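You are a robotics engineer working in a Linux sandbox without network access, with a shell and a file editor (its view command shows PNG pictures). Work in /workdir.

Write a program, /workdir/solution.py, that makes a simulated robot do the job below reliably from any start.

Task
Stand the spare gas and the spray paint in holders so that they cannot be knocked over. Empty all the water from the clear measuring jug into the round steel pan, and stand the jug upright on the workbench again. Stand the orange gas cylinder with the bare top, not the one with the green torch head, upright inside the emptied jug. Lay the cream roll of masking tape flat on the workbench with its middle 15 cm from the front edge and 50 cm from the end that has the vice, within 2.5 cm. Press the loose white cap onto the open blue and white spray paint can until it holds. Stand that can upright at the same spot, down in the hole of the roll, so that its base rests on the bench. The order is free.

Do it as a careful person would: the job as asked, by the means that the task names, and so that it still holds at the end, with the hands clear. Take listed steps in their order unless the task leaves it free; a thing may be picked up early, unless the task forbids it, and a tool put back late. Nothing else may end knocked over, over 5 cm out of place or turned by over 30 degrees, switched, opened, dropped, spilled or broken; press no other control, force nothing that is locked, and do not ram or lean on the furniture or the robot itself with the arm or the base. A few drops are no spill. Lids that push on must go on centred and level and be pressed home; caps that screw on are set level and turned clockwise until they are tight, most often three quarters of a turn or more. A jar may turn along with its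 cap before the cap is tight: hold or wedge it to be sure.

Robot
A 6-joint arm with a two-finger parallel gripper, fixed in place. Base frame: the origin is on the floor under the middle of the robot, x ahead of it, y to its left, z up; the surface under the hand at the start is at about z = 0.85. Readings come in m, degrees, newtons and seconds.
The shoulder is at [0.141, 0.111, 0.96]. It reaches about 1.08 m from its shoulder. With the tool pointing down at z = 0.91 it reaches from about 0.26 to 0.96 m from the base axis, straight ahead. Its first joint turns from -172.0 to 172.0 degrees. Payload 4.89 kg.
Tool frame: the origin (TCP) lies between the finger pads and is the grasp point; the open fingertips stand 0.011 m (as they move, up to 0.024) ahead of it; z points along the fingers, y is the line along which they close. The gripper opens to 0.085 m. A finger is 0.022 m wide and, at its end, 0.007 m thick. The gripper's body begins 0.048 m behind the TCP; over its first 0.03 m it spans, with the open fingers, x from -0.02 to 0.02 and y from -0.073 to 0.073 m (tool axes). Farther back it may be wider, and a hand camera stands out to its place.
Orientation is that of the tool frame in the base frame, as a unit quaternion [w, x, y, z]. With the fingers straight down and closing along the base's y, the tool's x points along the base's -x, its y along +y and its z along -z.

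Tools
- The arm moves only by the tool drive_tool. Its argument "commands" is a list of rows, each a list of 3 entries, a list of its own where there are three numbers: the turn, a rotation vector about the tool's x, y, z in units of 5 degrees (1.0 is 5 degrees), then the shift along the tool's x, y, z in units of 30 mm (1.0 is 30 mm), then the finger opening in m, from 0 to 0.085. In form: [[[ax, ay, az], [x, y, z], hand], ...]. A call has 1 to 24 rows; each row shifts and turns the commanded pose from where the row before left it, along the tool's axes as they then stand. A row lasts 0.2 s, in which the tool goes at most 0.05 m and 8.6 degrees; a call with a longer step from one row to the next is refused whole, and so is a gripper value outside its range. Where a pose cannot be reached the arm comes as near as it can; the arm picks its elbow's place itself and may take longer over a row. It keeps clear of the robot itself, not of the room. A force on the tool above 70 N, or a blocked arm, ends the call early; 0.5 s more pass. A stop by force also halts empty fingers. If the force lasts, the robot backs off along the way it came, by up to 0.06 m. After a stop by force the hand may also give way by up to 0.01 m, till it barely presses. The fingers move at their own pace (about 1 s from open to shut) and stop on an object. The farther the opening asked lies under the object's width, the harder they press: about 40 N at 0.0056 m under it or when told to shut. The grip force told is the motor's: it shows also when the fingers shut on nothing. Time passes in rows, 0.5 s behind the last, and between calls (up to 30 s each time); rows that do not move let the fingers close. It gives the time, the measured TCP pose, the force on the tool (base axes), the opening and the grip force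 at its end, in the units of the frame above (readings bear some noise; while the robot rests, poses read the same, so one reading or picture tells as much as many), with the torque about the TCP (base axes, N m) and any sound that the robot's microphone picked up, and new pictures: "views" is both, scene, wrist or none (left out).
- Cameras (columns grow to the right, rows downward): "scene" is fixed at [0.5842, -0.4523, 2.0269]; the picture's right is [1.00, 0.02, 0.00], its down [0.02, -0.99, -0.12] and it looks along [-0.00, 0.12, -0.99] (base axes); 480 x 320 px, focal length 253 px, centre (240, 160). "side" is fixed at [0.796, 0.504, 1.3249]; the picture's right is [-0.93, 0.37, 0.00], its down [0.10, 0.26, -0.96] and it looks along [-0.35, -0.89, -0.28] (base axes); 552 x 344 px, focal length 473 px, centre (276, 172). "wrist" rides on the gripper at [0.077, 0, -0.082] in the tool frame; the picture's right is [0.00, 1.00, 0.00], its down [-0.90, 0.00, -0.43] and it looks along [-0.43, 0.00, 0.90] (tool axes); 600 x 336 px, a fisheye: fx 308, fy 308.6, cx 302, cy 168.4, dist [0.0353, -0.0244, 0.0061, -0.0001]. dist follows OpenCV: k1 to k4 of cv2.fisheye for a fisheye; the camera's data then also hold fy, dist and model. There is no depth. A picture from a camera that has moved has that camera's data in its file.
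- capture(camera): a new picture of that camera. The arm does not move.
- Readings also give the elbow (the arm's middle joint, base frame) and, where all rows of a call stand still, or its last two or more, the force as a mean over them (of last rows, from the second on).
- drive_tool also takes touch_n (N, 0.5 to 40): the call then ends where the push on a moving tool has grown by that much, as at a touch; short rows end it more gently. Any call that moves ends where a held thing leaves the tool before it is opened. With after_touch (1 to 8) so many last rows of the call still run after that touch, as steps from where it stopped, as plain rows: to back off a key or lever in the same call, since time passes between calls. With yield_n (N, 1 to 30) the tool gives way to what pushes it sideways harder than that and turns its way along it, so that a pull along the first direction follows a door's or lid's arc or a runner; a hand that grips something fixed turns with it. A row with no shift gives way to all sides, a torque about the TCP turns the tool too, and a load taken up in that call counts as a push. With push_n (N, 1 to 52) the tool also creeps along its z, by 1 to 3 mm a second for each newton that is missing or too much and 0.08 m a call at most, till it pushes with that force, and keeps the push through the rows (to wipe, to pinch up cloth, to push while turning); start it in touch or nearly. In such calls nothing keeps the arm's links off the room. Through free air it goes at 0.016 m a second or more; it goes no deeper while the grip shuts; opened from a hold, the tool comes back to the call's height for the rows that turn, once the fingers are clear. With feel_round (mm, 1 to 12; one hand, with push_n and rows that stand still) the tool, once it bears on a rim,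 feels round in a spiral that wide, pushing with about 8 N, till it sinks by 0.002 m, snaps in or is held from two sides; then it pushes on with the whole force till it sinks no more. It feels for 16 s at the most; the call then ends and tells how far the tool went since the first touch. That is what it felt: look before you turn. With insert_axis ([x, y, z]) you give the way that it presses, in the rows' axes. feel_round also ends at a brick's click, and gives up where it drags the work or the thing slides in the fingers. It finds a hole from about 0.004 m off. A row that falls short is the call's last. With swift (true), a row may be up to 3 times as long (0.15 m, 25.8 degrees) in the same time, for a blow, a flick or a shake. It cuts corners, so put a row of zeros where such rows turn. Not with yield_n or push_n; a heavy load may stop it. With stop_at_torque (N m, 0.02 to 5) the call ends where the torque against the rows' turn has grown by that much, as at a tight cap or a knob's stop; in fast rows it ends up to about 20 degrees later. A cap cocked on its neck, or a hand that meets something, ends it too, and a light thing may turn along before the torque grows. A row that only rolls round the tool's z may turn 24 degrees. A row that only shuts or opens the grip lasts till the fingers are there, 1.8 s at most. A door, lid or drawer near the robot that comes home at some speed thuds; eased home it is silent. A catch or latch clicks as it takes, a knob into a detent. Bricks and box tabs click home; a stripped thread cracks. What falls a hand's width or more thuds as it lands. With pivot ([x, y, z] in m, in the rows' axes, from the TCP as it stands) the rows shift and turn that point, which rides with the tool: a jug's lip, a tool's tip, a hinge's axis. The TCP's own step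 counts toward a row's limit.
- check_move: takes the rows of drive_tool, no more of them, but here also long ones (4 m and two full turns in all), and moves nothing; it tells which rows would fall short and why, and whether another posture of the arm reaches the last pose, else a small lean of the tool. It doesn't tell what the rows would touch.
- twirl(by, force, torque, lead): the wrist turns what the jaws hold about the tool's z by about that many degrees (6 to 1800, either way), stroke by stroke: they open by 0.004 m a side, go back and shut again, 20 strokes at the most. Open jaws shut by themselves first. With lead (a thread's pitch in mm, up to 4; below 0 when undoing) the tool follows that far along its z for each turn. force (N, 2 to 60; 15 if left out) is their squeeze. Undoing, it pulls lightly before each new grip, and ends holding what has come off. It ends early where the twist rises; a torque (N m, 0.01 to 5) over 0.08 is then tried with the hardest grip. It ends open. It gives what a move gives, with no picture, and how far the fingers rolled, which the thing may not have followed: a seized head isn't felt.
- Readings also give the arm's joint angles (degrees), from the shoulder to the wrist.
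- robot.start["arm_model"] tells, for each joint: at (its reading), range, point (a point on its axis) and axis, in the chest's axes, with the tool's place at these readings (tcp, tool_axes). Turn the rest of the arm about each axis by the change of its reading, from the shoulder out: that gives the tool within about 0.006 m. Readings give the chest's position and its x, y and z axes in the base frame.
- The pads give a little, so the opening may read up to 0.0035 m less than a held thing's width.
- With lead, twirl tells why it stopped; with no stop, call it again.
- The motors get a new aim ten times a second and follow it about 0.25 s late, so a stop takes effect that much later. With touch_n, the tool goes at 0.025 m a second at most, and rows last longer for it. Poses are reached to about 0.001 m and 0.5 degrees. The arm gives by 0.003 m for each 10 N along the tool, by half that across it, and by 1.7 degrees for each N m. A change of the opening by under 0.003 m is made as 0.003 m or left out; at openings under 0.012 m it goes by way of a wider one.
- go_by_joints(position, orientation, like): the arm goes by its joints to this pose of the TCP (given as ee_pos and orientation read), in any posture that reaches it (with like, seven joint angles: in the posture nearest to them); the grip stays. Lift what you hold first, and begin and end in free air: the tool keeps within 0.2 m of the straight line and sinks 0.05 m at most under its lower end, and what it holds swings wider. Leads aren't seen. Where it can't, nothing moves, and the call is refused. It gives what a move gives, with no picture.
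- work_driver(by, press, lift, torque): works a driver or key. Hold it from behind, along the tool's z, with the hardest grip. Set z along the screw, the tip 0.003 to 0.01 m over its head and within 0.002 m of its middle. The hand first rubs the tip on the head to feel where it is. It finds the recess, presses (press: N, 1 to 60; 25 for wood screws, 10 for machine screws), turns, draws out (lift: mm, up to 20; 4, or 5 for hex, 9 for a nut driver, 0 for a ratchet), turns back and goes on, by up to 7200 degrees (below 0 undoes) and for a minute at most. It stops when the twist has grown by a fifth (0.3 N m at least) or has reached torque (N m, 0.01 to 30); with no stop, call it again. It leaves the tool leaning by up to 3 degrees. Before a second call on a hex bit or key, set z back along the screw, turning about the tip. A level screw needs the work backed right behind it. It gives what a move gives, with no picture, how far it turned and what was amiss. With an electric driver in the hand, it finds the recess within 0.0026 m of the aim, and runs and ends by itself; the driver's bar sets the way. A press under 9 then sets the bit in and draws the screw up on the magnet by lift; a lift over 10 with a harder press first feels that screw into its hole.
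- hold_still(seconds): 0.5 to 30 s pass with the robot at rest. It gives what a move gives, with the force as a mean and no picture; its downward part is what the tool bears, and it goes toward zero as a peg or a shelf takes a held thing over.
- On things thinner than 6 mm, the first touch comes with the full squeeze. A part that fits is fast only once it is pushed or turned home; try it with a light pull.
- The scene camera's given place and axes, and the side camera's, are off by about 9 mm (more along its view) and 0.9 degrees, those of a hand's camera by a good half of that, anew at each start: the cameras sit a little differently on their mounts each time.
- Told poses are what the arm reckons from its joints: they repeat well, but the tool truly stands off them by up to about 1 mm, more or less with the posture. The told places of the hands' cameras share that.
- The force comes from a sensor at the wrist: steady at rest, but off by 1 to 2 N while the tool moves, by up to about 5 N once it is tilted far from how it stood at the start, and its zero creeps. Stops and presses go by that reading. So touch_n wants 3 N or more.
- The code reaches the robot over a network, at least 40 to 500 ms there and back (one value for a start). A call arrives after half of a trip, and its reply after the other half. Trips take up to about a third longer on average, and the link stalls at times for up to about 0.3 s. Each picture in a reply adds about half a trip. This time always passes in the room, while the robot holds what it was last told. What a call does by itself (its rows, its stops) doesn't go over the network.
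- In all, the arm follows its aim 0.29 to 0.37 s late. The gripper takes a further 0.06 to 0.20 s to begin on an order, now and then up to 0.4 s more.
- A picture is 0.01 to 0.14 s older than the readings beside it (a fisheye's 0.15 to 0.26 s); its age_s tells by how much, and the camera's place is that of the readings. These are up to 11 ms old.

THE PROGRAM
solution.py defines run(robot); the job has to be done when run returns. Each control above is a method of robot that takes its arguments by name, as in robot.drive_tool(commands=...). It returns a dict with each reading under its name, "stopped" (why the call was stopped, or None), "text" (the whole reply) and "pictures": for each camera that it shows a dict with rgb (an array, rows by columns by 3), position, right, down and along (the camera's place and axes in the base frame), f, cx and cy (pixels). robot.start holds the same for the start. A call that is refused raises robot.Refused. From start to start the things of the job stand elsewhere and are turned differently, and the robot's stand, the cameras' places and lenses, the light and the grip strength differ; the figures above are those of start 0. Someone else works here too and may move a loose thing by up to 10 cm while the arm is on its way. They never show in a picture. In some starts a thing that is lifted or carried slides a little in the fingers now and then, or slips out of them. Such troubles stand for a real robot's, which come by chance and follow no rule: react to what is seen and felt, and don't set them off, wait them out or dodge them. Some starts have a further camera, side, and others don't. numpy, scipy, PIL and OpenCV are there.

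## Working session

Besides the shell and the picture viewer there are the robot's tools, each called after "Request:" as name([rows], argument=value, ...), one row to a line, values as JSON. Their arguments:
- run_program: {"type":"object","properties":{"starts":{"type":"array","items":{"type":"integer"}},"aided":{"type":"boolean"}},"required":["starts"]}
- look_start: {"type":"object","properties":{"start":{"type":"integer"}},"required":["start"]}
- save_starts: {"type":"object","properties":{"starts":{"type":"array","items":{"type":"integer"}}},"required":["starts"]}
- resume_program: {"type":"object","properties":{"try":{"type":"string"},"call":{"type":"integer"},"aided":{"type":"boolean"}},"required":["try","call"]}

Start 0 reads:
t: 0.0
ee_pos: [0.4543, -0.1218, 1.2463]
orientation: [0.001, 0.0, 1.0, 0.0]
force: [0.0, 0.0, 0.0]
wrist_torque: [0.0, 0.0, 0.0]
opening: 0.0851
finger_force: 0.0
joint angles: [-36.1, -11.6, 0.0, 85.0, 73.5, 90.0, -36.1]
elbow: [-0.0051, 0.056, 1.376]
chest position: [-0.0001, -0.0001, 0.96]
chest axes: [[1.0, 0.0002, 0.0], [-0.0002, 1.0, 0.0], [0.0, 0.0, 1.0]]
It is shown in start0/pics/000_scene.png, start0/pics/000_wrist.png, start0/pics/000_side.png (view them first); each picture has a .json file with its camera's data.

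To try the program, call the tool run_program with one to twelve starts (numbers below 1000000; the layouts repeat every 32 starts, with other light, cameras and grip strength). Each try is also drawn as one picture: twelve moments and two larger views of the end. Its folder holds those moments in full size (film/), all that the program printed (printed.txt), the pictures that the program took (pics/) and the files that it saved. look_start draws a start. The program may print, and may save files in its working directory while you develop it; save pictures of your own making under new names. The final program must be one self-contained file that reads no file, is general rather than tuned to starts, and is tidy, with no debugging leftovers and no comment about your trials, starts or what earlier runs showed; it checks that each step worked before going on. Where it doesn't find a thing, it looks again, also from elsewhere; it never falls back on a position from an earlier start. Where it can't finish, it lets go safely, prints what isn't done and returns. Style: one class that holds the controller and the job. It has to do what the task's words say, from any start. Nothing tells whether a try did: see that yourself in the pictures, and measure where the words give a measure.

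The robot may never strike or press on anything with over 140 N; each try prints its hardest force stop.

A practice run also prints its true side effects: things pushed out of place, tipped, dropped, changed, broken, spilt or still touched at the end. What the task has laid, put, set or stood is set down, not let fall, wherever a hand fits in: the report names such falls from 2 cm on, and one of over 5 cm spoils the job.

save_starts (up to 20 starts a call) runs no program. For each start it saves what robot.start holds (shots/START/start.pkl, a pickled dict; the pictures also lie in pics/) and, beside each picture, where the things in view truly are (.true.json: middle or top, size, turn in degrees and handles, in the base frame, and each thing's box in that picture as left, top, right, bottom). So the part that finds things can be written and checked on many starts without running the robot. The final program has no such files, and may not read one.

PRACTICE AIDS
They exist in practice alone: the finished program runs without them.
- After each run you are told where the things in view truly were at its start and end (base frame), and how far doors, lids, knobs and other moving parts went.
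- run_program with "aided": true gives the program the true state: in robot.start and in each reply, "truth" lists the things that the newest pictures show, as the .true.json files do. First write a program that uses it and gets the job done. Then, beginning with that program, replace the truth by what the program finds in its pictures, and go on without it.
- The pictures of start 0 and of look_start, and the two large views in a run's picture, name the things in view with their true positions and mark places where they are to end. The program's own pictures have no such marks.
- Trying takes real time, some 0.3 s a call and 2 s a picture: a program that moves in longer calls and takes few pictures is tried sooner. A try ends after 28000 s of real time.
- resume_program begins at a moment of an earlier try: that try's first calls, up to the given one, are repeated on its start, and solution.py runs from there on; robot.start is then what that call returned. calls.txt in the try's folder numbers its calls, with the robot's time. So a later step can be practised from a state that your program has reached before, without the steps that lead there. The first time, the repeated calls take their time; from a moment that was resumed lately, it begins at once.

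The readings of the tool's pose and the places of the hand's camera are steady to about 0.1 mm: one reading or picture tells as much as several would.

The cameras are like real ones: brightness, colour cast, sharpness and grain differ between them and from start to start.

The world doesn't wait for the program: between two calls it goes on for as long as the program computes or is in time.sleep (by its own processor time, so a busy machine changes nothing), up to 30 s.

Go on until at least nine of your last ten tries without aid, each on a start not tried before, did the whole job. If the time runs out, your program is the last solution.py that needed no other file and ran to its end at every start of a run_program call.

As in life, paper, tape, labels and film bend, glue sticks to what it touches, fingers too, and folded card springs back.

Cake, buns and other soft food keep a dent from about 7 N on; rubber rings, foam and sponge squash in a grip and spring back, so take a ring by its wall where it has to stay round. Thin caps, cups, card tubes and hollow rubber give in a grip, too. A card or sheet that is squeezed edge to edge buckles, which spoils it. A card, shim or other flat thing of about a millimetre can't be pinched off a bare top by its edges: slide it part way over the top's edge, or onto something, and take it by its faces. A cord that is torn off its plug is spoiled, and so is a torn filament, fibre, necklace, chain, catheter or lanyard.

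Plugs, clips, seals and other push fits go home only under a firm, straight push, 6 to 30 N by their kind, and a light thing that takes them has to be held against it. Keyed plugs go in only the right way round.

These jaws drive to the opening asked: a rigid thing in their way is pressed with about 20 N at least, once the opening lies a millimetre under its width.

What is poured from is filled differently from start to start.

```bash
cd /workdir; ls -laR . | head -50; cat start0/pics/*.json; nproc; free -g; python3 --version; pip list 2>/dev/null
```

```text
.:
total 16
drwxr-xr-x  4 agent agent 4096 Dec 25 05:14 .
drwxr-xr-x 22 root  root  4096 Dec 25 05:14 ..
drwxr-xr-x  2 agent agent 4096 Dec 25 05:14 pics
drwxr-xr-x  3 agent agent 4096 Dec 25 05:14 start0

./pics:
total 8
drwxr-xr-x 2 agent agent 4096 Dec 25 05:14 .
drwxr-xr-x 4 agent agent 4096 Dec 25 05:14 ..

./start0:
total 12
drwxr-xr-x 3 agent agent 4096 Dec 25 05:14 .
drwxr-xr-x 4 agent agent 4096 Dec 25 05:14 ..
drwxr-xr-x 2 agent agent 4096 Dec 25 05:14 pics

./start0/pics:
total 864
drwxr-xr-x 2 agent agent   4096 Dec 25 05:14 .
drwxr-xr-x 3 agent agent   4096 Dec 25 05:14 ..
-rw-r--r-- 1 agent agent    196 Jan  1  1970 000_scene.json
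-rw-r--r-- 1 agent agent 256987 Jan  1  1970 000_scene.png
-rw-r--r-- 1 agent agent    195 Jan  1  1970 000_side.json
-rw-r--r-- 1 agent agent 327703 Jan  1  1970 000_side.png
-rw-r--r-- 1 agent agent    271 Jan  1  1970 000_wrist.json
-rw-r--r-- 1 agent agent 273278 Jan  1  1970 000_wrist.png
{"position": [0.5842, -0.4523, 2.0269], "right": [0.9998, 0.0195, 0.0], "down": [0.0193, -0.9927, -0.119], "along": [-0.0023, 0.119, -0.9929], "f": 253.1, "cx": 240.0, "cy": 160.0, "age_s": 0.093}{"position": [0.796, 0.504, 1.3249], "right": [-0.9296, 0.3686, 0.0], "down": [0.1014, 0.2557, -0.9614], "along": [-0.3543, -0.8937, -0.2751], "f": 472.6, "cx": 276.0, "cy": 172.0, "age_s": 0.09}{"position": [0.3779, -0.1213, 1.3284], "right": [-0.0017, 1.0, -0.0007], "down": [0.9018, 0.0018, 0.4322], "along": [0.4322, 0.0, -0.9018], "f": 308.0, "cx": 302.0, "cy": 168.4, "fy": 308.6, "dist": [0.0353, -0.0244, 0.0061, -0.0001], "model": "fisheye", "age_s": 0.159}2
               total        used        free      shared  buff/cache   available
Mem:               3           0           3           0           0           3
Swap:              0           0           0
Python 3.13.15
```

View /workdir/start0/pics/000_scene.png

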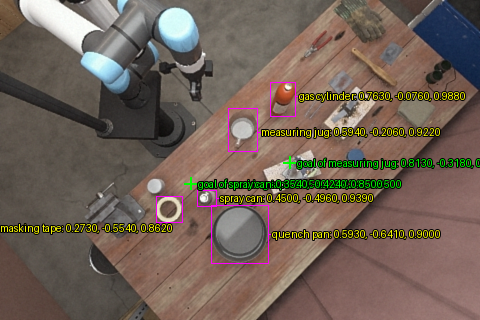

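View /workdir/start0/pics/000_wrist.png

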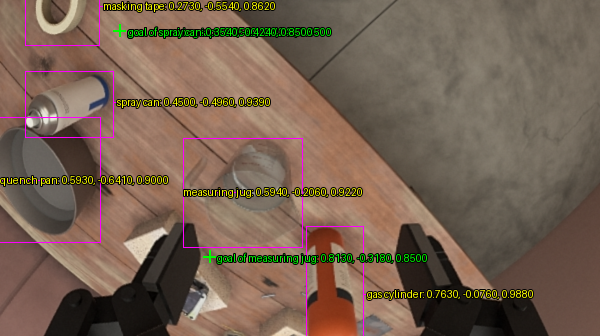

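View /workdir/start0/pics/000_side.png

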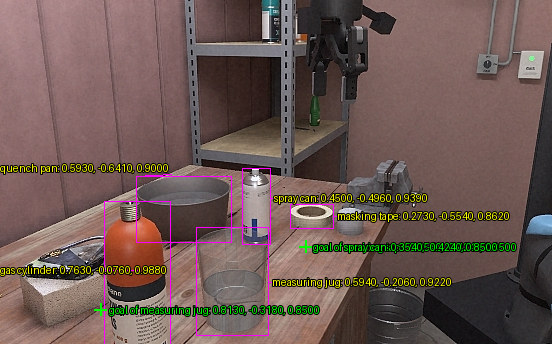

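Request:
save_starts(starts=[0,1,2,3,4,5,6,7,8,9,10,11,12,13,14,15,16,17,18,19])

```text
shots/0: start.pkl, pics/000_scene.true.json, pics/000_wrist.true.json, pics/000_side.true.json
shots/1: start.pkl, pics/000_scene.true.json, pics/000_wrist.true.json, pics/000_side.true.json
shots/2: start.pkl, pics/000_scene.true.json, pics/000_wrist.true.json, pics/000_side.true.json
shots/3: start.pkl, pics/000_scene.true.json, pics/000_wrist.true.json, pics/000_side.true.json
shots/4: start.pkl, pics/000_scene.true.json, pics/000_wrist.true.json, pics/000_side.true.json
shots/5: start.pkl, pics/000_scene.true.json, pics/000_wrist.true.json, pics/000_side.true.json
shots/6: start.pkl, pics/000_scene.true.json, pics/000_wrist.true.json, pics/000_side.true.json
shots/7: start.pkl, pics/000_scene.true.json, pics/000_wrist.true.json, pics/000_side.true.json
shots/8: start.pkl, pics/000_scene.true.json, pics/000_wrist.true.json, pics/000_side.true.json
shots/9: start.pkl, pics/000_scene.true.json, pics/000_wrist.true.json, pics/000_side.true.json
shots/10: start.pkl, pics/000_scene.true.json, pics/000_wrist.true.json, pics/000_side.true.json
shots/11: start.pkl, pics/000_scene.true.json, pics/000_wrist.true.json, pics/000_side.true.json
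shots/12: start.pkl, pics/000_scene.true.json, pics/000_wrist.true.json, pics/000_side.true.json
shots/13: start.pkl, pics/000_scene.true.json, pics/000_wrist.true.json, pics/000_side.true.json
shots/14: start.pkl, pics/000_scene.true.json, pics/000_wrist.true.json, pics/000_side.true.json
shots/15: start.pkl, pics/000_scene.true.json, pics/000_wrist.true.json, pics/000_side.true.json
shots/16: start.pkl, pics/000_scene.true.json, pics/000_wrist.true.json, pics/000_side.true.json
shots/17: start.pkl, pics/000_scene.true.json, pics/000_wrist.true.json, pics/000_side.true.json
shots/18: start.pkl, pics/000_scene.true.json, pics/000_wrist.true.json, pics/000_side.true.json
shots/19: start.pkl, pics/000_scene.true.json, pics/000_wrist.true.json, pics/000_side.true.json
```

```bash
cd /workdir; python3 -c "
import numpy, scipy, PIL, cv2
print(numpy.__version__, scipy.__version__, PIL.__version__, cv2.__version__)
"; python3 -c "import matplotlib" ; python3 -c "import sklearn"; python3 -c "import torch"; which gcc g++; ls shots; ls -R shots/0
```

```text
2.3.5 1.16.1 12.3.0 4.12.0
0
1
10
11
12
13
14
15
16
17
18
19
2
3
4
5
6
7
8
9
shots/0:
pics
start.pkl

shots/0/pics:
000_scene.json
000_scene.png
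000_scene.true.json
000_side.json
000_side.png
000_side.true.json
000_wrist.json
000_wrist.png
000_wrist.true.jsonTraceback (most recent call last):
  File "<string>", line 1, in <module>
    import matplotlib
ModuleNotFoundError: No module named 'matplotlib'
Traceback (most recent call last):
  File "<string>", line 1, in <module>
    import sklearn
ModuleNotFoundError: No module named 'sklearn'
Traceback (most recent call last):
  File "<string>", line 1, in <module>
    import torch
ModuleNotFoundError: No module named 'torch'
which: no gcc in (/usr/local/sbin:/usr/local/bin:/usr/sbin:/usr/bin:/sbin:/bin)
which: no g++ in (/usr/local/sbin:/usr/local/bin:/usr/sbin:/usr/bin:/sbin:/bin)
```

Request:
save_starts(starts=[20,21,22,23,24,25,26,27,28,29,30,31])

```text
shots/20: start.pkl, pics/000_scene.true.json, pics/000_wrist.true.json, pics/000_side.true.json
shots/21: start.pkl, pics/000_scene.true.json, pics/000_wrist.true.json, pics/000_side.true.json
shots/22: start.pkl, pics/000_scene.true.json, pics/000_wrist.true.json, pics/000_side.true.json
shots/23: start.pkl, pics/000_scene.true.json, pics/000_wrist.true.json, pics/000_side.true.json
shots/24: start.pkl, pics/000_scene.true.json, pics/000_wrist.true.json, pics/000_side.true.json
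shots/25: start.pkl, pics/000_scene.true.json, pics/000_wrist.true.json, pics/000_side.true.json
shots/26: start.pkl, pics/000_scene.true.json, pics/000_wrist.true.json, pics/000_side.true.json
shots/27: start.pkl, pics/000_scene.true.json, pics/000_wrist.true.json, pics/000_side.true.json
shots/28: start.pkl, pics/000_scene.true.json, pics/000_wrist.true.json, pics/000_side.true.json
shots/29: start.pkl, pics/000_scene.true.json, pics/000_wrist.true.json, pics/000_side.true.json
shots/30: start.pkl, pics/000_scene.true.json, pics/000_wrist.true.json, pics/000_side.true.json
shots/31: start.pkl, pics/000_scene.true.json, pics/000_wrist.true.json, pics/000_side.true.json
```

```bash
cd /workdir; for f in shots/0/pics/*.true.json; do echo $f; cat $f; echo; done; python3 -c "
import pickle
s=pickle.load(open('shots/0/start.pkl','rb'))
for k,v in s.items():
    if k=='pictures':
        for c,p in v.items(): print(c,{a:(b.shape if hasattr(b,'shape') and len(b.shape)>1 else b) for a,b in p.items()})
    else: print(k,':',v)
"
```

```text
shots/0/pics/000_scene.true.json
{"time_s": 0.0, "things": [{"name": "measuring jug", "centre": [0.594, -0.206, 0.922], "size": [0.173, 0.12, 0.145], "yaw": -104.0, "tilt": 0, "foot_top_z": [0.85, 0.995], "handles": [[0.574, -0.284, 0.93]], "box": [228, 108, 257, 151]}, {"name": "quench pan", "centre": [0.593, -0.641, 0.9], "size": [0.232, 0.228, 0.1], "yaw": -25.0, "tilt": 0, "foot_top_z": [0.85, 0.95], "box": [211, 205, 268, 263]}, {"name": "workbench top", "top": [0.813, -0.318, 0.85], "size": [1.76, 0.76], "yaw": -135.0}, {"name": "gas cylinder", "centre": [0.763, -0.076, 0.988], "size": [0.073, 0.073, 0.276], "yaw": 127.0, "tilt": 0, "foot_top_z": [0.85, 1.126], "box": [270, 82, 295, 116]}, {"name": "masking tape", "centre": [0.273, -0.554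, 0.862], "size": [0.112, 0.112, 0.025], "yaw": 50.0, "tilt": 0, "foot_top_z": [0.85, 0.875], "box": [156, 196, 182, 222]}, {"name": "spray can", "centre": [0.45, -0.496, 0.939], "size": [0.066, 0.066, 0.179], "yaw": -27.0, "tilt": 0, "foot_top_z": [0.85, 1.029], "box": [197, 190, 216, 206]}]}
shots/0/pics/000_side.true.json
{"time_s": 0.0, "things": [{"name": "measuring jug", "centre": [0.594, -0.206, 0.922], "size": [0.173, 0.12, 0.145], "yaw": -104.0, "tilt": 0, "foot_top_z": [0.85, 0.995], "handles": [[0.574, -0.284, 0.93]], "box": [196, 227, 268, 335]}, {"name": "quench pan", "centre": [0.593, -0.641, 0.9], "size": [0.232, 0.228, 0.1], "yaw": -25.0, "tilt": 0, "foot_top_z": [0.85, 0.95], "box": [136, 176, 231, 242]}, {"name": "workbench top", "top": [0.813, -0.318, 0.85], "size": [1.76, 0.76], "yaw": -135.0}, {"name": "gas cylinder", "centre": [0.763, -0.076, 0.988], "size": [0.073, 0.073, 0.276], "yaw": 127.0, "tilt": 0, "foot_top_z": [0.85, 1.126], "box": [104, 201, 170, 344]}, {"name": "masking tape", "centre": [0.273, -0.554, 0.862], "size": [0.112, 0.112, 0.025], "yaw": 50.0, "tilt": 0, "foot_top_z": [0.85, 0.875], "box": [290, 204, 333, 228]}, {"name": "spray can", "centre": [0.45, -0.496, 0.939], "size": [0.066, 0.066, 0.179], "yaw": -27.0, "tilt": 0, "foot_top_z": [0.85, 1.029], "box": [242, 168, 270, 244]}]}
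shots/0/pics/000_wrist.true.json
{"time_s": 0.0, "things": [{"name": "measuring jug", "centre": [0.594, -0.206, 0.922], "size": [0.173, 0.12, 0.145], "yaw": -104.0, "tilt": 0, "foot_top_z": [0.85, 0.995], "handles": [[0.574, -0.284, 0.93]], "box": [183, 138, 302, 247]}, {"name": "quench pan", "centre": [0.593, -0.641, 0.9], "size": [0.232, 0.228, 0.1], "yaw": -25.0, "tilt": 0, "foot_top_z": [0.85, 0.95], "box": [-3, 117, 100, 242]}, {"name": "workbench top", "top": [0.813, -0.318, 0.85], "size": [1.76, 0.76], "yaw": -135.0}, {"name": "gas cylinder", "centre": [0.763, -0.076, 0.988], "size": [0.073, 0.073, 0.276], "yaw": 127.0, "tilt": 0, "foot_top_z": [0.85, 1.126], "box": [306, 226, 363, 359]}, {"name": "masking tape", "centre": [0.273, -0.554, 0.862], "size": [0.112, 0.112, 0.025], "yaw": 50.0, "tilt": 0, "foot_top_z": [0.85, 0.875], "box": [25, -42, 99, 45]}, {"name": "spray can", "centre": [0.45, -0.496, 0.939], "size": [0.066, 0.066, 0.179], "yaw": -27.0, "tilt": 0, "foot_top_z": [0.85, 1.029], "box": [25, 71, 113, 137]}]}
stopped : None
text : t: 0.0
ee_pos: [0.4543, -0.1218, 1.2463]
orientation: [0.001, 0.0, 1.0, 0.0]
force: [0.0, 0.0, 0.0]
wrist_torque: [0.0, 0.0, 0.0]
opening: 0.0851
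finger_force: 0.0
joint angles: [-36.1, -11.6, 0.0, 85.0, 73.5, 90.0, -36.1]
elbow: [-0.0051, 0.056, 1.376]
chest position: [-0.0001, -0.0001, 0.96]
chest axes: [[1.0, 0.0002, 0.0], [-0.0002, 1.0, 0.0], [0.0, 0.0, 1.0]]
t : 0.0
ee_pos : [0.4543, -0.1218, 1.2463]
orientation : [0.001, 0.0, 1.0, 0.0]
force : [0.0, 0.0, 0.0]
wrist_torque : [0.0, 0.0, 0.0]
opening : 0.0851
finger_force : 0.0
joint angles : [-36.1, -11.6, 0.0, 85.0, 73.5, 90.0, -36.1]
elbow : [-0.0051, 0.056, 1.376]
chest position : [-0.0001, -0.0001, 0.96]
chest axes : [[1.0, 0.0002, 0.0], [-0.0002, 1.0, 0.0], [0.0, 0.0, 1.0]]
scene {'position': array([ 0.5842, -0.4523,  2.0269]), 'right': array([0.9998, 0.0195, 0.    ]), 'down': array([ 0.0193, -0.9927, -0.119 ]), 'along': array([-0.0023,  0.119 , -0.9929]), 'f': 253.1, 'cx': 240.0, 'cy': 160.0, 'age_s': 0.093, 'rgb': (320, 480, 3)}
wrist {'position': array([ 0.3779, -0.1213,  1.3284]), 'right': array([-1.7e-03,  1.0e+00, -7.0e-04]), 'down': array([0.9018, 0.0018, 0.4322]), 'along': array([ 0.4322,  0.    , -0.9018]), 'f': 308.0, 'cx': 302.0, 'cy': 168.4, 'fy': 308.6, 'dist': array([ 0.0353, -0.0244,  0.0061, -0.0001]), 'model': 'fisheye', 'age_s': 0.159, 'rgb': (336, 600, 3)}
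side {'position': array([0.796 , 0.504 , 1.3249]), 'right': array([-0.9296,  0.3686,  0.    ]), 'down': array([ 0.1014,  0.2557, -0.9614]), 'along': array([-0.3543, -0.8937, -0.2751]), 'f': 472.6, 'cx': 276.0, 'cy': 172.0, 'age_s': 0.09, 'rgb': (344, 552, 3)}
arm_model : {'at': [-36.11, -11.61, 0.0, 85.02, 73.47, 90.0, -36.13], 'range': [[-170.0, 170.0], [-95.0, 112.0], [0.0, 0.0], [2.0, 164.0], [-66.0, 273.0], [-170.0, 170.0], [-175.0, 175.0]], 'point': [[0.06, 0.0, 0.0], [0.1413, 0.1115, 0.0], [0.1413, 0.1115, 0.0], [-0.005, 0.0561, 0.4163], [0.2985, -0.1653, 0.5283], [0.3734, -0.0627, 0.5283], [0.4542, -0.1217, 0.4284]], 'axis': [[0.0, 0.0, 1.0], [0.5893, 0.8079, 0.0], [0.0, 0.0, 0.0], [0.5893, 0.8079, 0.0], [-0.5893, -0.8079, 0.0], [-0.8079, 0.5893, -0.0012], [0.0009, -0.0007, -1.0]], 'slides': [False, False, False, False, False, False, False], 'tcp': [0.4544, -0.1218, 0.2863], 'tool_axes': [[-1.0, -0.0005, -0.0009], [-0.0005, 1.0, -0.0007], [0.0009, -0.0007, -1.0]]}
```

```bash
cd /workdir; cat > /tmp/summ.py <<'E'
import pickle, json, glob, numpy as np
for i in range(32):
    s=pickle.load(open(f'shots/{i}/start.pkl','rb'))
    print('==',i, s['ee_pos'], s['orientation'], s['joint angles'], s['chest position'])
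    for c,p in s['pictures'].items():
        print('   ',c,p['position'],p['along'],p['right'],p['f'],p['rgb'].shape)
    th={}
    for f in glob.glob(f'shots/{i}/pics/*.true.json'):
        for t in json.load(open(f))['things']: th[t['name']]=t
    for n,t in sorted(th.items()):
        print('      ',n,t.get('centre',t.get('top')),t['size'],t['yaw'],t.get('handles',''))
E
python3 /tmp/summ.py | head -330
```

```text
== 0 [0.4543, -0.1218, 1.2463] [0.001, 0.0, 1.0, 0.0] [-36.1, -11.6, 0.0, 85.0, 73.5, 90.0, -36.1] [-0.0001, -0.0001, 0.96]
    scene [ 0.5842 -0.4523  2.0269] [-0.0023  0.119  -0.9929] [0.9998 0.0195 0.    ] 253.1 (320, 480, 3)
    wrist [ 0.3779 -0.1213  1.3284] [ 0.4322  0.     -0.9018] [-1.7e-03  1.0e+00 -7.0e-04] 308.0 (336, 600, 3)
    side [0.796  0.504  1.3249] [-0.3543 -0.8937 -0.2751] [-0.9296  0.3686  0.    ] 472.6 (344, 552, 3)
       gas cylinder [0.763, -0.076, 0.988] [0.073, 0.073, 0.276] 127.0 
       masking tape [0.273, -0.554, 0.862] [0.112, 0.112, 0.025] 50.0 
       measuring jug [0.594, -0.206, 0.922] [0.173, 0.12, 0.145] -104.0 [[0.574, -0.284, 0.93]]
       quench pan [0.593, -0.641, 0.9] [0.232, 0.228, 0.1] -25.0 
       spray can [0.45, -0.496, 0.939] [0.066, 0.066, 0.179] -27.0 
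       workbench top [0.813, -0.318, 0.85] [1.76, 0.76] -135.0 
== 1 [0.4636, -0.3148, 1.2486] [0.001, 0.0, 1.0, -0.001] [-53.1, 2.2, 0.0, 72.2, 74.4, 90.0, -53.2] [-0.0002, -0.0002, 0.96]
    scene [ 0.6757 -0.4445  2.0388] [-0.2448  0.0314 -0.9691] [0.1273 0.9919 0.    ] 428.5 (320, 480, 3)
    wrist [ 0.3871 -0.3146  1.3307] [ 0.4309 -0.0024 -0.9024] [-9.0e-04  1.0e+00 -3.2e-03] 308.0 (336, 600, 3)
    side [-0.2999 -0.9462  1.2999] [ 0.8353  0.4904 -0.2486] [ 0.5063 -0.8624  0.    ] 448.6 (344, 552, 3)
       gas cylinder [0.685, -0.215, 0.988] [0.073, 0.073, 0.276] -39.0 
       masking tape [0.356, -0.535, 0.862] [0.112, 0.112, 0.025] 48.0 
       measuring jug [0.508, -0.186, 0.922] [0.173, 0.12, 0.145] -115.0 [[0.474, -0.259, 0.93]]
       quench pan [0.523, -0.736, 0.9] [0.232, 0.228, 0.1] -38.0 
       spray can [0.452, -0.377, 0.939] [0.066, 0.066, 0.179] -134.0 
       workbench top [0.813, -0.318, 0.85] [1.76, 0.76] -135.0 
== 2 [0.3056, -0.2393, 1.3224] [0.001, 0.001, 1.0, 0.0] [-67.3, -16.9, 0.0, 76.6, 59.8, 89.9, -67.3] [-0.0, 0.0001, 0.9599]
    scene [ 0.5774 -0.4506  2.0495] [-0.0458 -0.0225 -0.9987] [-0.4416  0.8972  0.    ] 385.4 (320, 480, 3)
    wrist [ 0.2291 -0.2387  1.4044] [ 4.313e-01 -9.000e-04 -9.022e-01] [ 1.7e-03  1.0e+00 -2.0e-04] 308.0 (336, 600, 3)
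    side [ 1.2765 -0.0534  1.4073] [-0.7908 -0.4928 -0.363 ] [-0.5288  0.8487  0.    ] 472.6 (344, 552, 3)
       gas cylinder [0.657, -0.179, 0.988] [0.073, 0.073, 0.276] 148.0 
       masking tape [0.34, -0.869, 0.862] [0.112, 0.112, 0.025] -44.0 
       measuring jug [0.736, -0.347, 0.922] [0.173, 0.12, 0.145] -132.0 [[0.682, -0.407, 0.93]]
       quench pan [0.668, -0.797, 0.9] [0.232, 0.228, 0.1] 1.0 
       spray can [0.414, -0.363, 0.939] [0.066, 0.066, 0.179] -1.0 
       workbench top [0.849, -0.424, 0.85] [1.76, 0.76] -135.0 
== 3 [0.4741, -0.0064, 1.2418] [0.001, 0.0, 1.0, 0.0] [-19.8, -11.6, 0.0, 85.7, 74.2, 90.0, -19.7] [-0.0001, 0.0001, 0.96]
    scene [ 0.771  -0.3106  2.0921] [-0.1302 -0.0605 -0.9896] [-0.4214  0.9069  0.    ] 356.8 (320, 480, 3)
    wrist [ 0.3973 -0.0066  1.3235] [ 4.313e-01 -9.000e-04 -9.022e-01] [ 1.e-04  1.e+00 -1.e-03] 308.0 (336, 600, 3)
    side [ 1.4869 -0.0834  1.469 ] [-0.8584 -0.3428 -0.3817] [-0.3709  0.9287  0.    ] 464.5 (344, 552, 3)
       gas cylinder [0.803, -0.1, 0.988] [0.073, 0.073, 0.276] -73.0 
       masking tape [0.291, -0.67, 0.862] [0.112, 0.112, 0.025] -37.0 
       measuring jug [0.624, -0.264, 0.922] [0.173, 0.12, 0.145] -56.0 [[0.669, -0.331, 0.93]]
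       quench pan [0.69, -0.802, 0.9] [0.232, 0.228, 0.1] -166.0 
       spray can [0.474, -0.321, 0.939] [0.066, 0.066, 0.179] -32.0 
       workbench top [0.884, -0.389, 0.85] [1.76, 0.76] -135.0 
== 4 [0.1305, -0.4409, 1.2006] [0.0, 0.0, 1.0, 0.001] [-98.4, -8.2, 0.0, 89.1, 80.8, 90.0, -98.4] [0.0001, -0.0001, 0.9599]
    scene [ 0.7459 -0.225   2.0054] [-0.1718 -0.1091 -0.9791] [-0.536   0.8442  0.    ] 259.6 (320, 480, 3)
    wrist [ 0.053  -0.441   1.2826] [ 0.4294  0.0012 -0.9031] [-3.0e-04  1.0e+00  1.2e-03] 308.0 (336, 600, 3)
    side [1.2557 0.1536 1.4086] [-0.7319 -0.5612 -0.3864] [-0.6085  0.7936  0.    ] 472.6 (344, 552, 3)
       gas cylinder [0.79, -0.061, 0.988] [0.073, 0.073, 0.276] 54.0 
       lid [0.248, -0.488, 0.876] [0.066, 0.066, 0.051] -135.0 
       masking tape [0.305, -0.694, 0.862] [0.112, 0.112, 0.025] -64.0 
       measuring jug [0.602, -0.244, 0.922] [0.173, 0.12, 0.145] -164.0 [[0.525, -0.266, 0.93]]
       quench pan [0.652, -0.684, 0.9] [0.232, 0.228, 0.1] -73.0 
       spray can [0.448, -0.325, 0.939] [0.066, 0.066, 0.179] -120.0 Traceback (most recent call last):
  File "/tmp/summ.py", line 11, in <module>
    print('      ',n,t.get('centre',t.get('top')),t['size'],t['yaw'],t.get('handles',''))
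                                                  ~^^^^^^^^
KeyError: 'size'
```

```bash
cd /workdir; cat > /tmp/summ.py <<'E'
import pickle, json, glob, numpy as np
for i in range(32):
    s=pickle.load(open(f'shots/{i}/start.pkl','rb'))
    print('==',i, s['ee_pos'], 'scene',s['pictures']['scene']['position'],s['pictures']['scene']['f'], list(s['pictures']))
    th={}
    for f in glob.glob(f'shots/{i}/pics/*.true.json'):
        for t in json.load(open(f))['things']: th[t['name']]=t
    out=[]
    for n,t in sorted(th.items()):
        if 'size' not in t: out.append(str(t)); continue
        c=t.get('centre',t.get('top'))
        out.append(f"{n[:9]} {c[0]:.3f},{c[1]:.3f}"+(f" y{t['yaw']:.0f}" if n[:4] in('meas','work') else ''))
    print('    ',' | '.join(out))
sizes={}
for f in glob.glob(f'shots/*/pics/*.true.json'):
    for t in json.load(open(f))['things']: sizes.setdefault(t['name'],set()).add(str(t.get('size'))+str(t.get('foot_top_z')))
print(sizes)
E
python3 /tmp/summ.py
cat > /tmp/mont.py <<'E'
import pickle,sys,numpy as np,cv2
cam=sys.argv[1]; ids=list(map(int,sys.argv[3].split(','))); nc=int(sys.argv[2])
ims=[]
for i in ids:
    s=pickle.load(open(f'/workdir/shots/{i}/start.pkl','rb'))
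    im=np.ascontiguousarray(s['pictures'][cam]['rgb'][:,:,::-1]); cv2.putText(im,str(i),(5,20),0,0.7,(0,255,255),2); ims.append(im)
rows=[np.hstack(ims[k:k+nc]) for k in range(0,len(ims),nc)]
cv2.imwrite(sys.argv[4],np.vstack(rows))
E
mkdir -p /workdir/v; python3 /tmp/mont.py scene 4 0,1,2,3,4,5,6,7,8,9,10,11,12,13,14,15 v/m0.png;  python3 /tmp/mont.py scene 4 16,17,18,19,20,21,22,23,24,25,26,27,28,29,30,31 v/m1.png
```

```text
== 0 [0.4543, -0.1218, 1.2463] scene [ 0.5842 -0.4523  2.0269] 253.1 ['scene', 'wrist', 'side']
     gas cylin 0.763,-0.076 | masking t 0.273,-0.554 | measuring 0.594,-0.206 y-104 | quench pa 0.593,-0.641 | spray can 0.450,-0.496 | workbench 0.813,-0.318 y-135
== 1 [0.4636, -0.3148, 1.2486] scene [ 0.6757 -0.4445  2.0388] 428.5 ['scene', 'wrist', 'side']
     gas cylin 0.685,-0.215 | masking t 0.356,-0.535 | measuring 0.508,-0.186 y-115 | quench pa 0.523,-0.736 | spray can 0.452,-0.377 | workbench 0.813,-0.318 y-135
== 2 [0.3056, -0.2393, 1.3224] scene [ 0.5774 -0.4506  2.0495] 385.4 ['scene', 'wrist', 'side']
     gas cylin 0.657,-0.179 | masking t 0.340,-0.869 | measuring 0.736,-0.347 y-132 | quench pa 0.668,-0.797 | spray can 0.414,-0.363 | workbench 0.849,-0.424 y-135
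== 3 [0.4741, -0.0064, 1.2418] scene [ 0.771  -0.3106  2.0921] 356.8 ['scene', 'wrist', 'side']
     gas cylin 0.803,-0.100 | masking t 0.291,-0.670 | measuring 0.624,-0.264 y-56 | quench pa 0.690,-0.802 | spray can 0.474,-0.321 | workbench 0.884,-0.389 y-135
== 4 [0.1305, -0.4409, 1.2006] scene [ 0.7459 -0.225   2.0054] 259.6 ['scene', 'wrist', 'side']
     gas cylin 0.790,-0.061 | lid 0.248,-0.488 | masking t 0.305,-0.694 | measuring 0.602,-0.244 y-164 | quench pa 0.652,-0.684 | spray can 0.448,-0.325 | {'name': 'vice jaw', 'centre': [0.063, -0.587, 0.92], 'moves': 'slides', 'axis': [-0.71, 0.71, 0.0], 'now': 0.0, 'shut_open': [0.0, 0.08], 'box': [224, 25, 264, 61]} | {'name': 'vice screw bar', 'centre': [0.011, -0.534, 0.896], 'handles': [[0.009, -0.532, 0.896]], 'moves': 'turns', 'axis': [0.71, -0.71, 0.0], 'pivot': [0.022, -0.545, 0.896], 'now': 0.0, 'shut_open': [0.0, 200.0], 'box': [260, 32, 271, 62]} | workbench 0.849,-0.353 y-135
== 5 [0.3442, -0.3268, 1.2281] scene [ 0.2708 -0.3967  2.0583] 416.0 ['scene', 'wrist', 'side']
     gas cylin 0.767,-0.250 | lid 0.212,-0.523 | masking t 0.426,-0.835 | measuring 0.555,-0.219 y9 | quench pa 0.594,-0.636 | spray can 0.507,-0.466 | workbench 0.813,-0.389 y-135
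== 6 [0.3771, -0.2878, 1.2796] scene [ 0.3857 -0.3135  2.0366] 385.6 ['scene', 'wrist', 'side']
     gas cylin 0.746,-0.030 | masking t 0.268,-0.736 | measuring 0.580,-0.247 y159 | quench pa 0.651,-0.671 | spray can 0.529,-0.512 | workbench 0.849,-0.353 y-135
== 7 [0.1542, -0.4483, 1.2378] scene [ 0.6016 -0.1952  2.0409] 285.2 ['scene', 'wrist', 'side']
     gas cylin 0.791,-0.092 | lid 0.212,-0.453 | masking t 0.343,-0.698 | measuring 0.486,-0.162 y-152 | quench pa 0.595,-0.602 | spray can 0.582,-0.285 | {'name': 'vice jaw', 'centre': [0.028, -0.551, 0.92], 'moves': 'slides', 'axis': [-0.71, 0.71, 0.0], 'now': 0.0, 'shut_open': [0.0, 0.08], 'box': [190, 21, 234, 56]} | {'name': 'vice screw bar', 'centre': [-0.025, -0.498, 0.896], 'handles': [[-0.026, -0.497, 0.896]], 'moves': 'turns', 'axis': [0.71, -0.71, 0.0], 'pivot': [-0.013, -0.51, 0.896], 'now': 0.0, 'shut_open': [0.0, 200.0], 'box': [231, 27, 243, 52]} | workbench 0.813,-0.318 y-135
== 8 [0.4221, -0.1918, 1.2585] scene [ 0.8437 -0.4847  2.0976] 390.0 ['scene', 'wrist', 'side']
     gas cylin 0.642,0.016 | masking t 0.347,-0.404 | measuring 0.586,-0.199 y-29 | quench pa 0.634,-0.776 | spray can 0.453,-0.508 | workbench 0.778,-0.353 y-135
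== 9 [0.2244, -0.4442, 1.2011] scene [ 0.6215 -0.7408  2.0033] 237.6 ['scene', 'wrist', 'side']
     gas cylin 0.833,-0.247 | lid 0.283,-0.523 | masking t 0.320,-0.801 | measuring 0.580,-0.219 y-115 | quench pa 0.680,-0.730 | spray can 0.651,-0.460 | {'name': 'vice jaw', 'centre': [0.099, -0.622, 0.92], 'moves': 'slides', 'axis': [-0.71, 0.71, 0.0], 'now': 0.0, 'shut_open': [0.0, 0.08], 'box': [113, 159, 155, 200]} | {'name': 'vice screw bar', 'centre': [0.046, -0.569, 0.896], 'handles': [[0.045, -0.568, 0.896]], 'moves': 'turns', 'axis': [0.71, -0.71, 0.0], 'pivot': [0.057, -0.581, 0.896], 'now': 0.0, 'shut_open': [0.0, 200.0], 'box': [115, 153, 147, 172]} | workbench 0.884,-0.389 y-135
== 10 [0.3178, -0.3516, 1.2468] scene [ 0.6672 -0.4267  2.0317] 426.9 ['scene', 'wrist', 'side']
     gas cylin 0.699,-0.254 | lid 0.177,-0.488 | masking t 0.426,-0.752 | measuring 0.518,-0.308 y-130 | quench pa 0.552,-0.580 | spray can 0.395,-0.225 | workbench 0.778,-0.354 y-135
== 11 [0.4863, -0.0012, 1.262] scene [ 0.245  -0.3425  1.985 ] 365.0 ['scene', 'wrist', 'side']
     gas cylin 0.697,-0.009 | masking t 0.271,-0.684 | measuring 0.653,-0.210 y-116 | quench pa 0.563,-0.721 | spray can 0.490,-0.363 | workbench 0.849,-0.353 y-135
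== 12 [0.1143, -0.4621, 1.2013] scene [ 0.4978 -0.1473  2.074 ] 280.4 ['scene', 'wrist', 'side']
     gas cylin 0.770,-0.044 | lid 0.212,-0.453 | masking t 0.272,-0.788 | measuring 0.620,-0.230 y84 | quench pa 0.534,-0.705 | spray can 0.431,-0.312 | {'name': 'vice jaw', 'centre': [0.028, -0.551, 0.92], 'moves': 'slides', 'axis': [-0.71, 0.71, 0.0], 'now': 0.0, 'shut_open': [0.0, 0.08], 'box': [271, 61, 313, 88]} | {'name': 'vice screw bar', 'centre': [-0.025, -0.498, 0.896], 'handles': [[-0.026, -0.497, 0.896]], 'moves': 'turns', 'axis': [0.71, -0.71, 0.0], 'pivot': [-0.013, -0.51, 0.896], 'now': 0.0, 'shut_open': [0.0, 200.0], 'box': [308, 81, 317, 98]} | workbench 0.813,-0.318 y-135
== 13 [0.3357, -0.1943, 1.3216] scene [ 0.8591 -0.2861  1.9844] 391.9 ['scene', 'wrist', 'side']
     gas cylin 0.734,-0.110 | masking t 0.434,-0.835 | measuring 0.577,-0.235 y180 | quench pa 0.738,-0.720 | spray can 0.469,-0.364 | workbench 0.884,-0.389 y-135
== 14 [0.3363, -0.335, 1.3131] scene [ 0.4377 -0.5129  2.0752] 224.4 ['scene', 'wrist', 'side']
     gas cylin 0.703,-0.014 | masking t 0.305,-0.750 | measuring 0.574,-0.226 y-106 | quench pa 0.605,-0.773 | spray can 0.361,-0.327 | workbench 0.849,-0.354 y-135
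== 15 [0.2865, -0.2618, 1.3267] scene [ 0.4214 -0.7585  1.9875] 303.8 ['scene', 'wrist', 'side']
     gas cylin 0.882,-0.130 | masking t 0.474,-0.751 | measuring 0.635,-0.187 y41 | quench pa 0.771,-0.758 | spray can 0.574,-0.351 | workbench 0.919,-0.353 y-135
== 16 [0.4918, -0.2695, 1.2274] scene [ 0.4567 -0.8335  2.0219] 274.9 ['scene', 'wrist', 'side']
     gas cylin 0.718,-0.288 | masking t 0.437,-0.479 | measuring 0.570,-0.188 y75 | quench pa 0.700,-0.795 | spray can 0.388,-0.284 | workbench 0.849,-0.353 y-135
== 17 [0.4634, -0.2159, 1.2329] scene [0.8816 0.108  2.0051] 258.8 ['scene', 'wrist', 'side']
     gas cylin 0.466,0.435 | lid 0.370,-0.120 | masking t 0.617,-0.225 | measuring 0.546,0.237 y-82 | quench pa 0.897,0.019 | spray can 0.358,0.344 | {'name': 'vice jaw', 'centre': [0.31, -0.32, 0.92], 'moves': 'slides', 'axis': [-1.0, 0.0, 0.0], 'now': 0.0, 'shut_open': [0.0, 0.08], 'box': [135, 103, 161, 144]} | {'name': 'vice screw bar', 'centre': [0.235, -0.32, 0.896], 'handles': [[0.233, -0.32, 0.896]], 'moves': 'turns', 'axis': [1.0, 0.0, 0.0], 'pivot': [0.251, -0.32, 0.896], 'now': 0.0, 'shut_open': [0.0, 200.0]} | workbench 0.700,0.400 y-90
== 18 [0.2821, -0.376, 1.2591] scene [ 0.8837 -0.3025  2.0114] 342.5 ['scene', 'wrist', 'side']
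     gas cylin 0.812,-0.101 | lid 0.283,-0.523 | masking t 0.211,-0.788 | measuring 0.679,-0.193 y-68 | quench pa 0.708,-0.781 | spray can 0.496,-0.386 | workbench 0.884,-0.389 y-135
== 19 [0.4731, -0.0307, 1.2258] scene [ 0.4174 -0.5008  2.0686] 318.1 ['scene', 'wrist', 'side']
     gas cylin 0.707,-0.154 | masking t 0.219,-0.604 | measuring 0.604,-0.066 y55 | quench pa 0.680,-0.698 | spray can 0.435,-0.320 | workbench 0.813,-0.318 y-135
== 20 [0.3257, -0.3446, 1.3194] scene [ 0.2466 -0.8165  1.9858] 258.6 ['scene', 'wrist', 'side']
     gas cylin 0.433,-0.194 | masking t 0.269,-0.840 | measuring 0.674,-0.205 y8 | quench pa 0.614,-0.699 | spray can 0.404,-0.345 | workbench 0.778,-0.354 y-135
== 21 [0.2365, -0.411, 1.2008] scene [ 0.6804 -0.4605  2.1121] 240.2 ['scene', 'wrist', 'side']
     gas cylin 0.827,-0.085 | lid 0.248,-0.488 | masking t 0.439,-0.587 | measuring 0.620,-0.349 y-51 | quench pa 0.684,-0.722 | spray can 0.392,-0.311 | {'name': 'vice jaw', 'centre': [0.063, -0.587, 0.92], 'moves': 'slides', 'axis': [-0.71, 0.71, 0.0], 'now': 0.0, 'shut_open': [0.0, 0.08], 'box': [91, 171, 131, 208]} | {'name': 'vice screw bar', 'centre': [0.011, -0.534, 0.896], 'handles': [[0.009, -0.532, 0.896]], 'moves': 'turns', 'axis': [0.71, -0.71, 0.0], 'pivot': [0.022, -0.545, 0.896], 'now': 0.0, 'shut_open': [0.0, 200.0], 'box': [94, 166, 120, 179]} | workbench 0.849,-0.353 y-135
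== 22 [0.3856, 0.042, 1.3234] scene [ 0.5009 -0.3118  2.0808] 269.5 ['scene', 'wrist', 'side']
     gas cylin 0.676,-0.039 | masking t 0.430,-0.789 | measuring 0.635,-0.260 y55 | quench pa 0.745,-0.674 | spray can 0.549,-0.431 | workbench 0.849,-0.283 y-135
== 23 [0.3186, -0.3513, 1.3182] scene [ 0.558  -0.6248  2.0477] 273.0 ['scene', 'wrist', 'side']
     gas cylin 0.793,-0.160 | masking t 0.412,-0.771 | measuring 0.579,-0.344 y156 | quench pa 0.715,-0.805 | spray can 0.464,-0.437 | workbench 0.849,-0.424 y-135
== 24 [0.3161, -0.225, 1.3168] scene [ 0.644  -0.4249  1.9992] 418.3 ['scene', 'wrist', 'side']
     gas cylin 0.738,-0.136 | masking t 0.318,-0.701 | measuring 0.552,-0.196 y57 | quench pa 0.610,-0.643 | spray can 0.517,-0.422 | workbench 0.813,-0.318 y-135
== 25 [0.4677, 0.079, 1.2575] scene [ 0.7152 -0.3309  2.0728] 379.9 ['scene', 'wrist', 'side']
     gas cylin 0.761,-0.184 | masking t 0.361,-0.860 | measuring 0.665,-0.298 y-56 | quench pa 0.581,-0.598 | spray can 0.496,-0.223 | workbench 0.849,-0.353 y-135
== 26 [0.3753, -0.099, 1.3308] scene [ 0.8684 -0.2546  2.016 ] 372.5 ['scene', 'wrist', 'side']
     gas cylin 0.839,-0.195 | masking t 0.436,-0.475 | measuring 0.588,-0.181 y41 | quench pa 0.627,-0.699 | spray can 0.443,-0.317 | workbench 0.849,-0.353 y-135
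== 27 [0.425, -0.3638, 1.2517] scene [ 0.7197 -0.6902  1.9196] 257.0 ['scene', 'wrist', 'side']
     gas cylin 0.798,-0.232 | lid 0.248,-0.488 | masking t 0.292,-0.610 | measuring 0.518,-0.238 y-37 | quench pa 0.643,-0.626 | spray can 0.498,-0.400 | workbench 0.849,-0.353 y-135
== 28 [0.4571, -0.1545, 1.2731] scene [ 0.1857 -0.5372  2.0544] 411.2 ['scene', 'wrist', 'side']
     gas cylin 0.755,-0.101 | masking t 0.471,-0.556 | measuring 0.599,-0.220 y137 | quench pa 0.572,-0.836 | spray can 0.482,-0.382 | workbench 0.849,-0.424 y-135
== 29 [0.1876, -0.4351, 1.2737] scene [ 0.3858 -0.1218  2.0182] 349.7 ['scene', 'wrist', 'side']
     gas cylin 0.858,-0.120 | lid 0.283,-0.523 | masking t 0.364,-0.838 | measuring 0.644,-0.313 y61 | quench pa 0.648,-0.745 | spray can 0.460,-0.346 | {'name': 'vice jaw', 'centre': [0.099, -0.622, 0.92], 'moves': 'slides', 'axis': [-0.71, 0.71, 0.0], 'now': 0.0, 'shut_open': [0.0, 0.08], 'box': [393, 182, 409, 236]} | {'name': 'vice screw bar', 'centre': [0.046, -0.569, 0.896], 'handles': [[0.045, -0.568, 0.896]], 'moves': 'turns', 'axis': [0.71, -0.71, 0.0], 'pivot': [0.057, -0.581, 0.896], 'now': 0.0, 'shut_open': [0.0, 200.0]} | workbench 0.884,-0.389 y-135
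== 30 [0.1969, -0.503, 1.2641] scene [ 0.4162 -0.3082  2.1595] 286.2 ['scene', 'wrist', 'side']
     gas cylin 0.704,0.037 | lid 0.212,-0.453 | masking t 0.495,-0.411 | measuring 0.601,-0.223 y-100 | quench pa 0.559,-0.750 | spray can 0.394,-0.217 | {'name': 'vice jaw', 'centre': [0.028, -0.551, 0.92], 'moves': 'slides', 'axis': [-0.71, 0.71, 0.0], 'now': 0.0, 'shut_open': [0.0, 0.08]} | {'name': 'vice screw bar', 'centre': [-0.025, -0.498, 0.896], 'handles': [[-0.026, -0.497, 0.896]], 'moves': 'turns', 'axis': [0.71, -0.71, 0.0], 'pivot': [-0.013, -0.51, 0.896], 'now': 0.0, 'shut_open': [0.0, 200.0]} | workbench 0.813,-0.318 y-135
== 31 [0.2485, -0.4232, 1.25] scene [ 0.6332 -0.411   2.0431] 375.1 ['scene', 'wrist', 'side']
     gas cylin 0.484,-0.129 | lid 0.248,-0.417 | masking t 0.337,-0.740 | measuring 0.764,-0.130 y39 | quench pa 0.655,-0.673 | spray can 0.562,-0.424 | {'name': 'vice jaw', 'centre': [0.063, -0.516, 0.92], 'moves': 'slides', 'axis': [-0.71, 0.71, 0.0], 'now': 0.0, 'shut_open': [0.0, 0.08], 'box': [113, 47, 159, 109]} | {'name': 'vice screw bar', 'centre': [0.011, -0.463, 0.896], 'handles': [[0.009, -0.462, 0.896]], 'moves': 'turns', 'axis': [0.71, -0.71, 0.0], 'pivot': [0.022, -0.474, 0.896], 'now': 0.0, 'shut_open': [0.0, 200.0], 'box': [126, 42, 174, 59]} | workbench 0.849,-0.283 y-135
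{'measuring jug': {'[0.173, 0.12, 0.145][0.85, 0.995]'}, 'quench pan': {'[0.232, 0.228, 0.1][0.85, 0.95]'}, 'workbench top': {'[1.76, 0.76]None'}, 'gas cylinder': {'[0.073, 0.073, 0.276][0.85, 1.126]'}, 'masking tape': {'[0.112, 0.112, 0.025][0.85, 0.875]'}, 'spray can': {'[0.066, 0.066, 0.179][0.85, 1.029]'}, 'lid': {'[0.066, 0.066, 0.051][0.85, 0.901]'}, 'vice jaw': {'NoneNone'}, 'vice screw bar': {'NoneNone'}}
```

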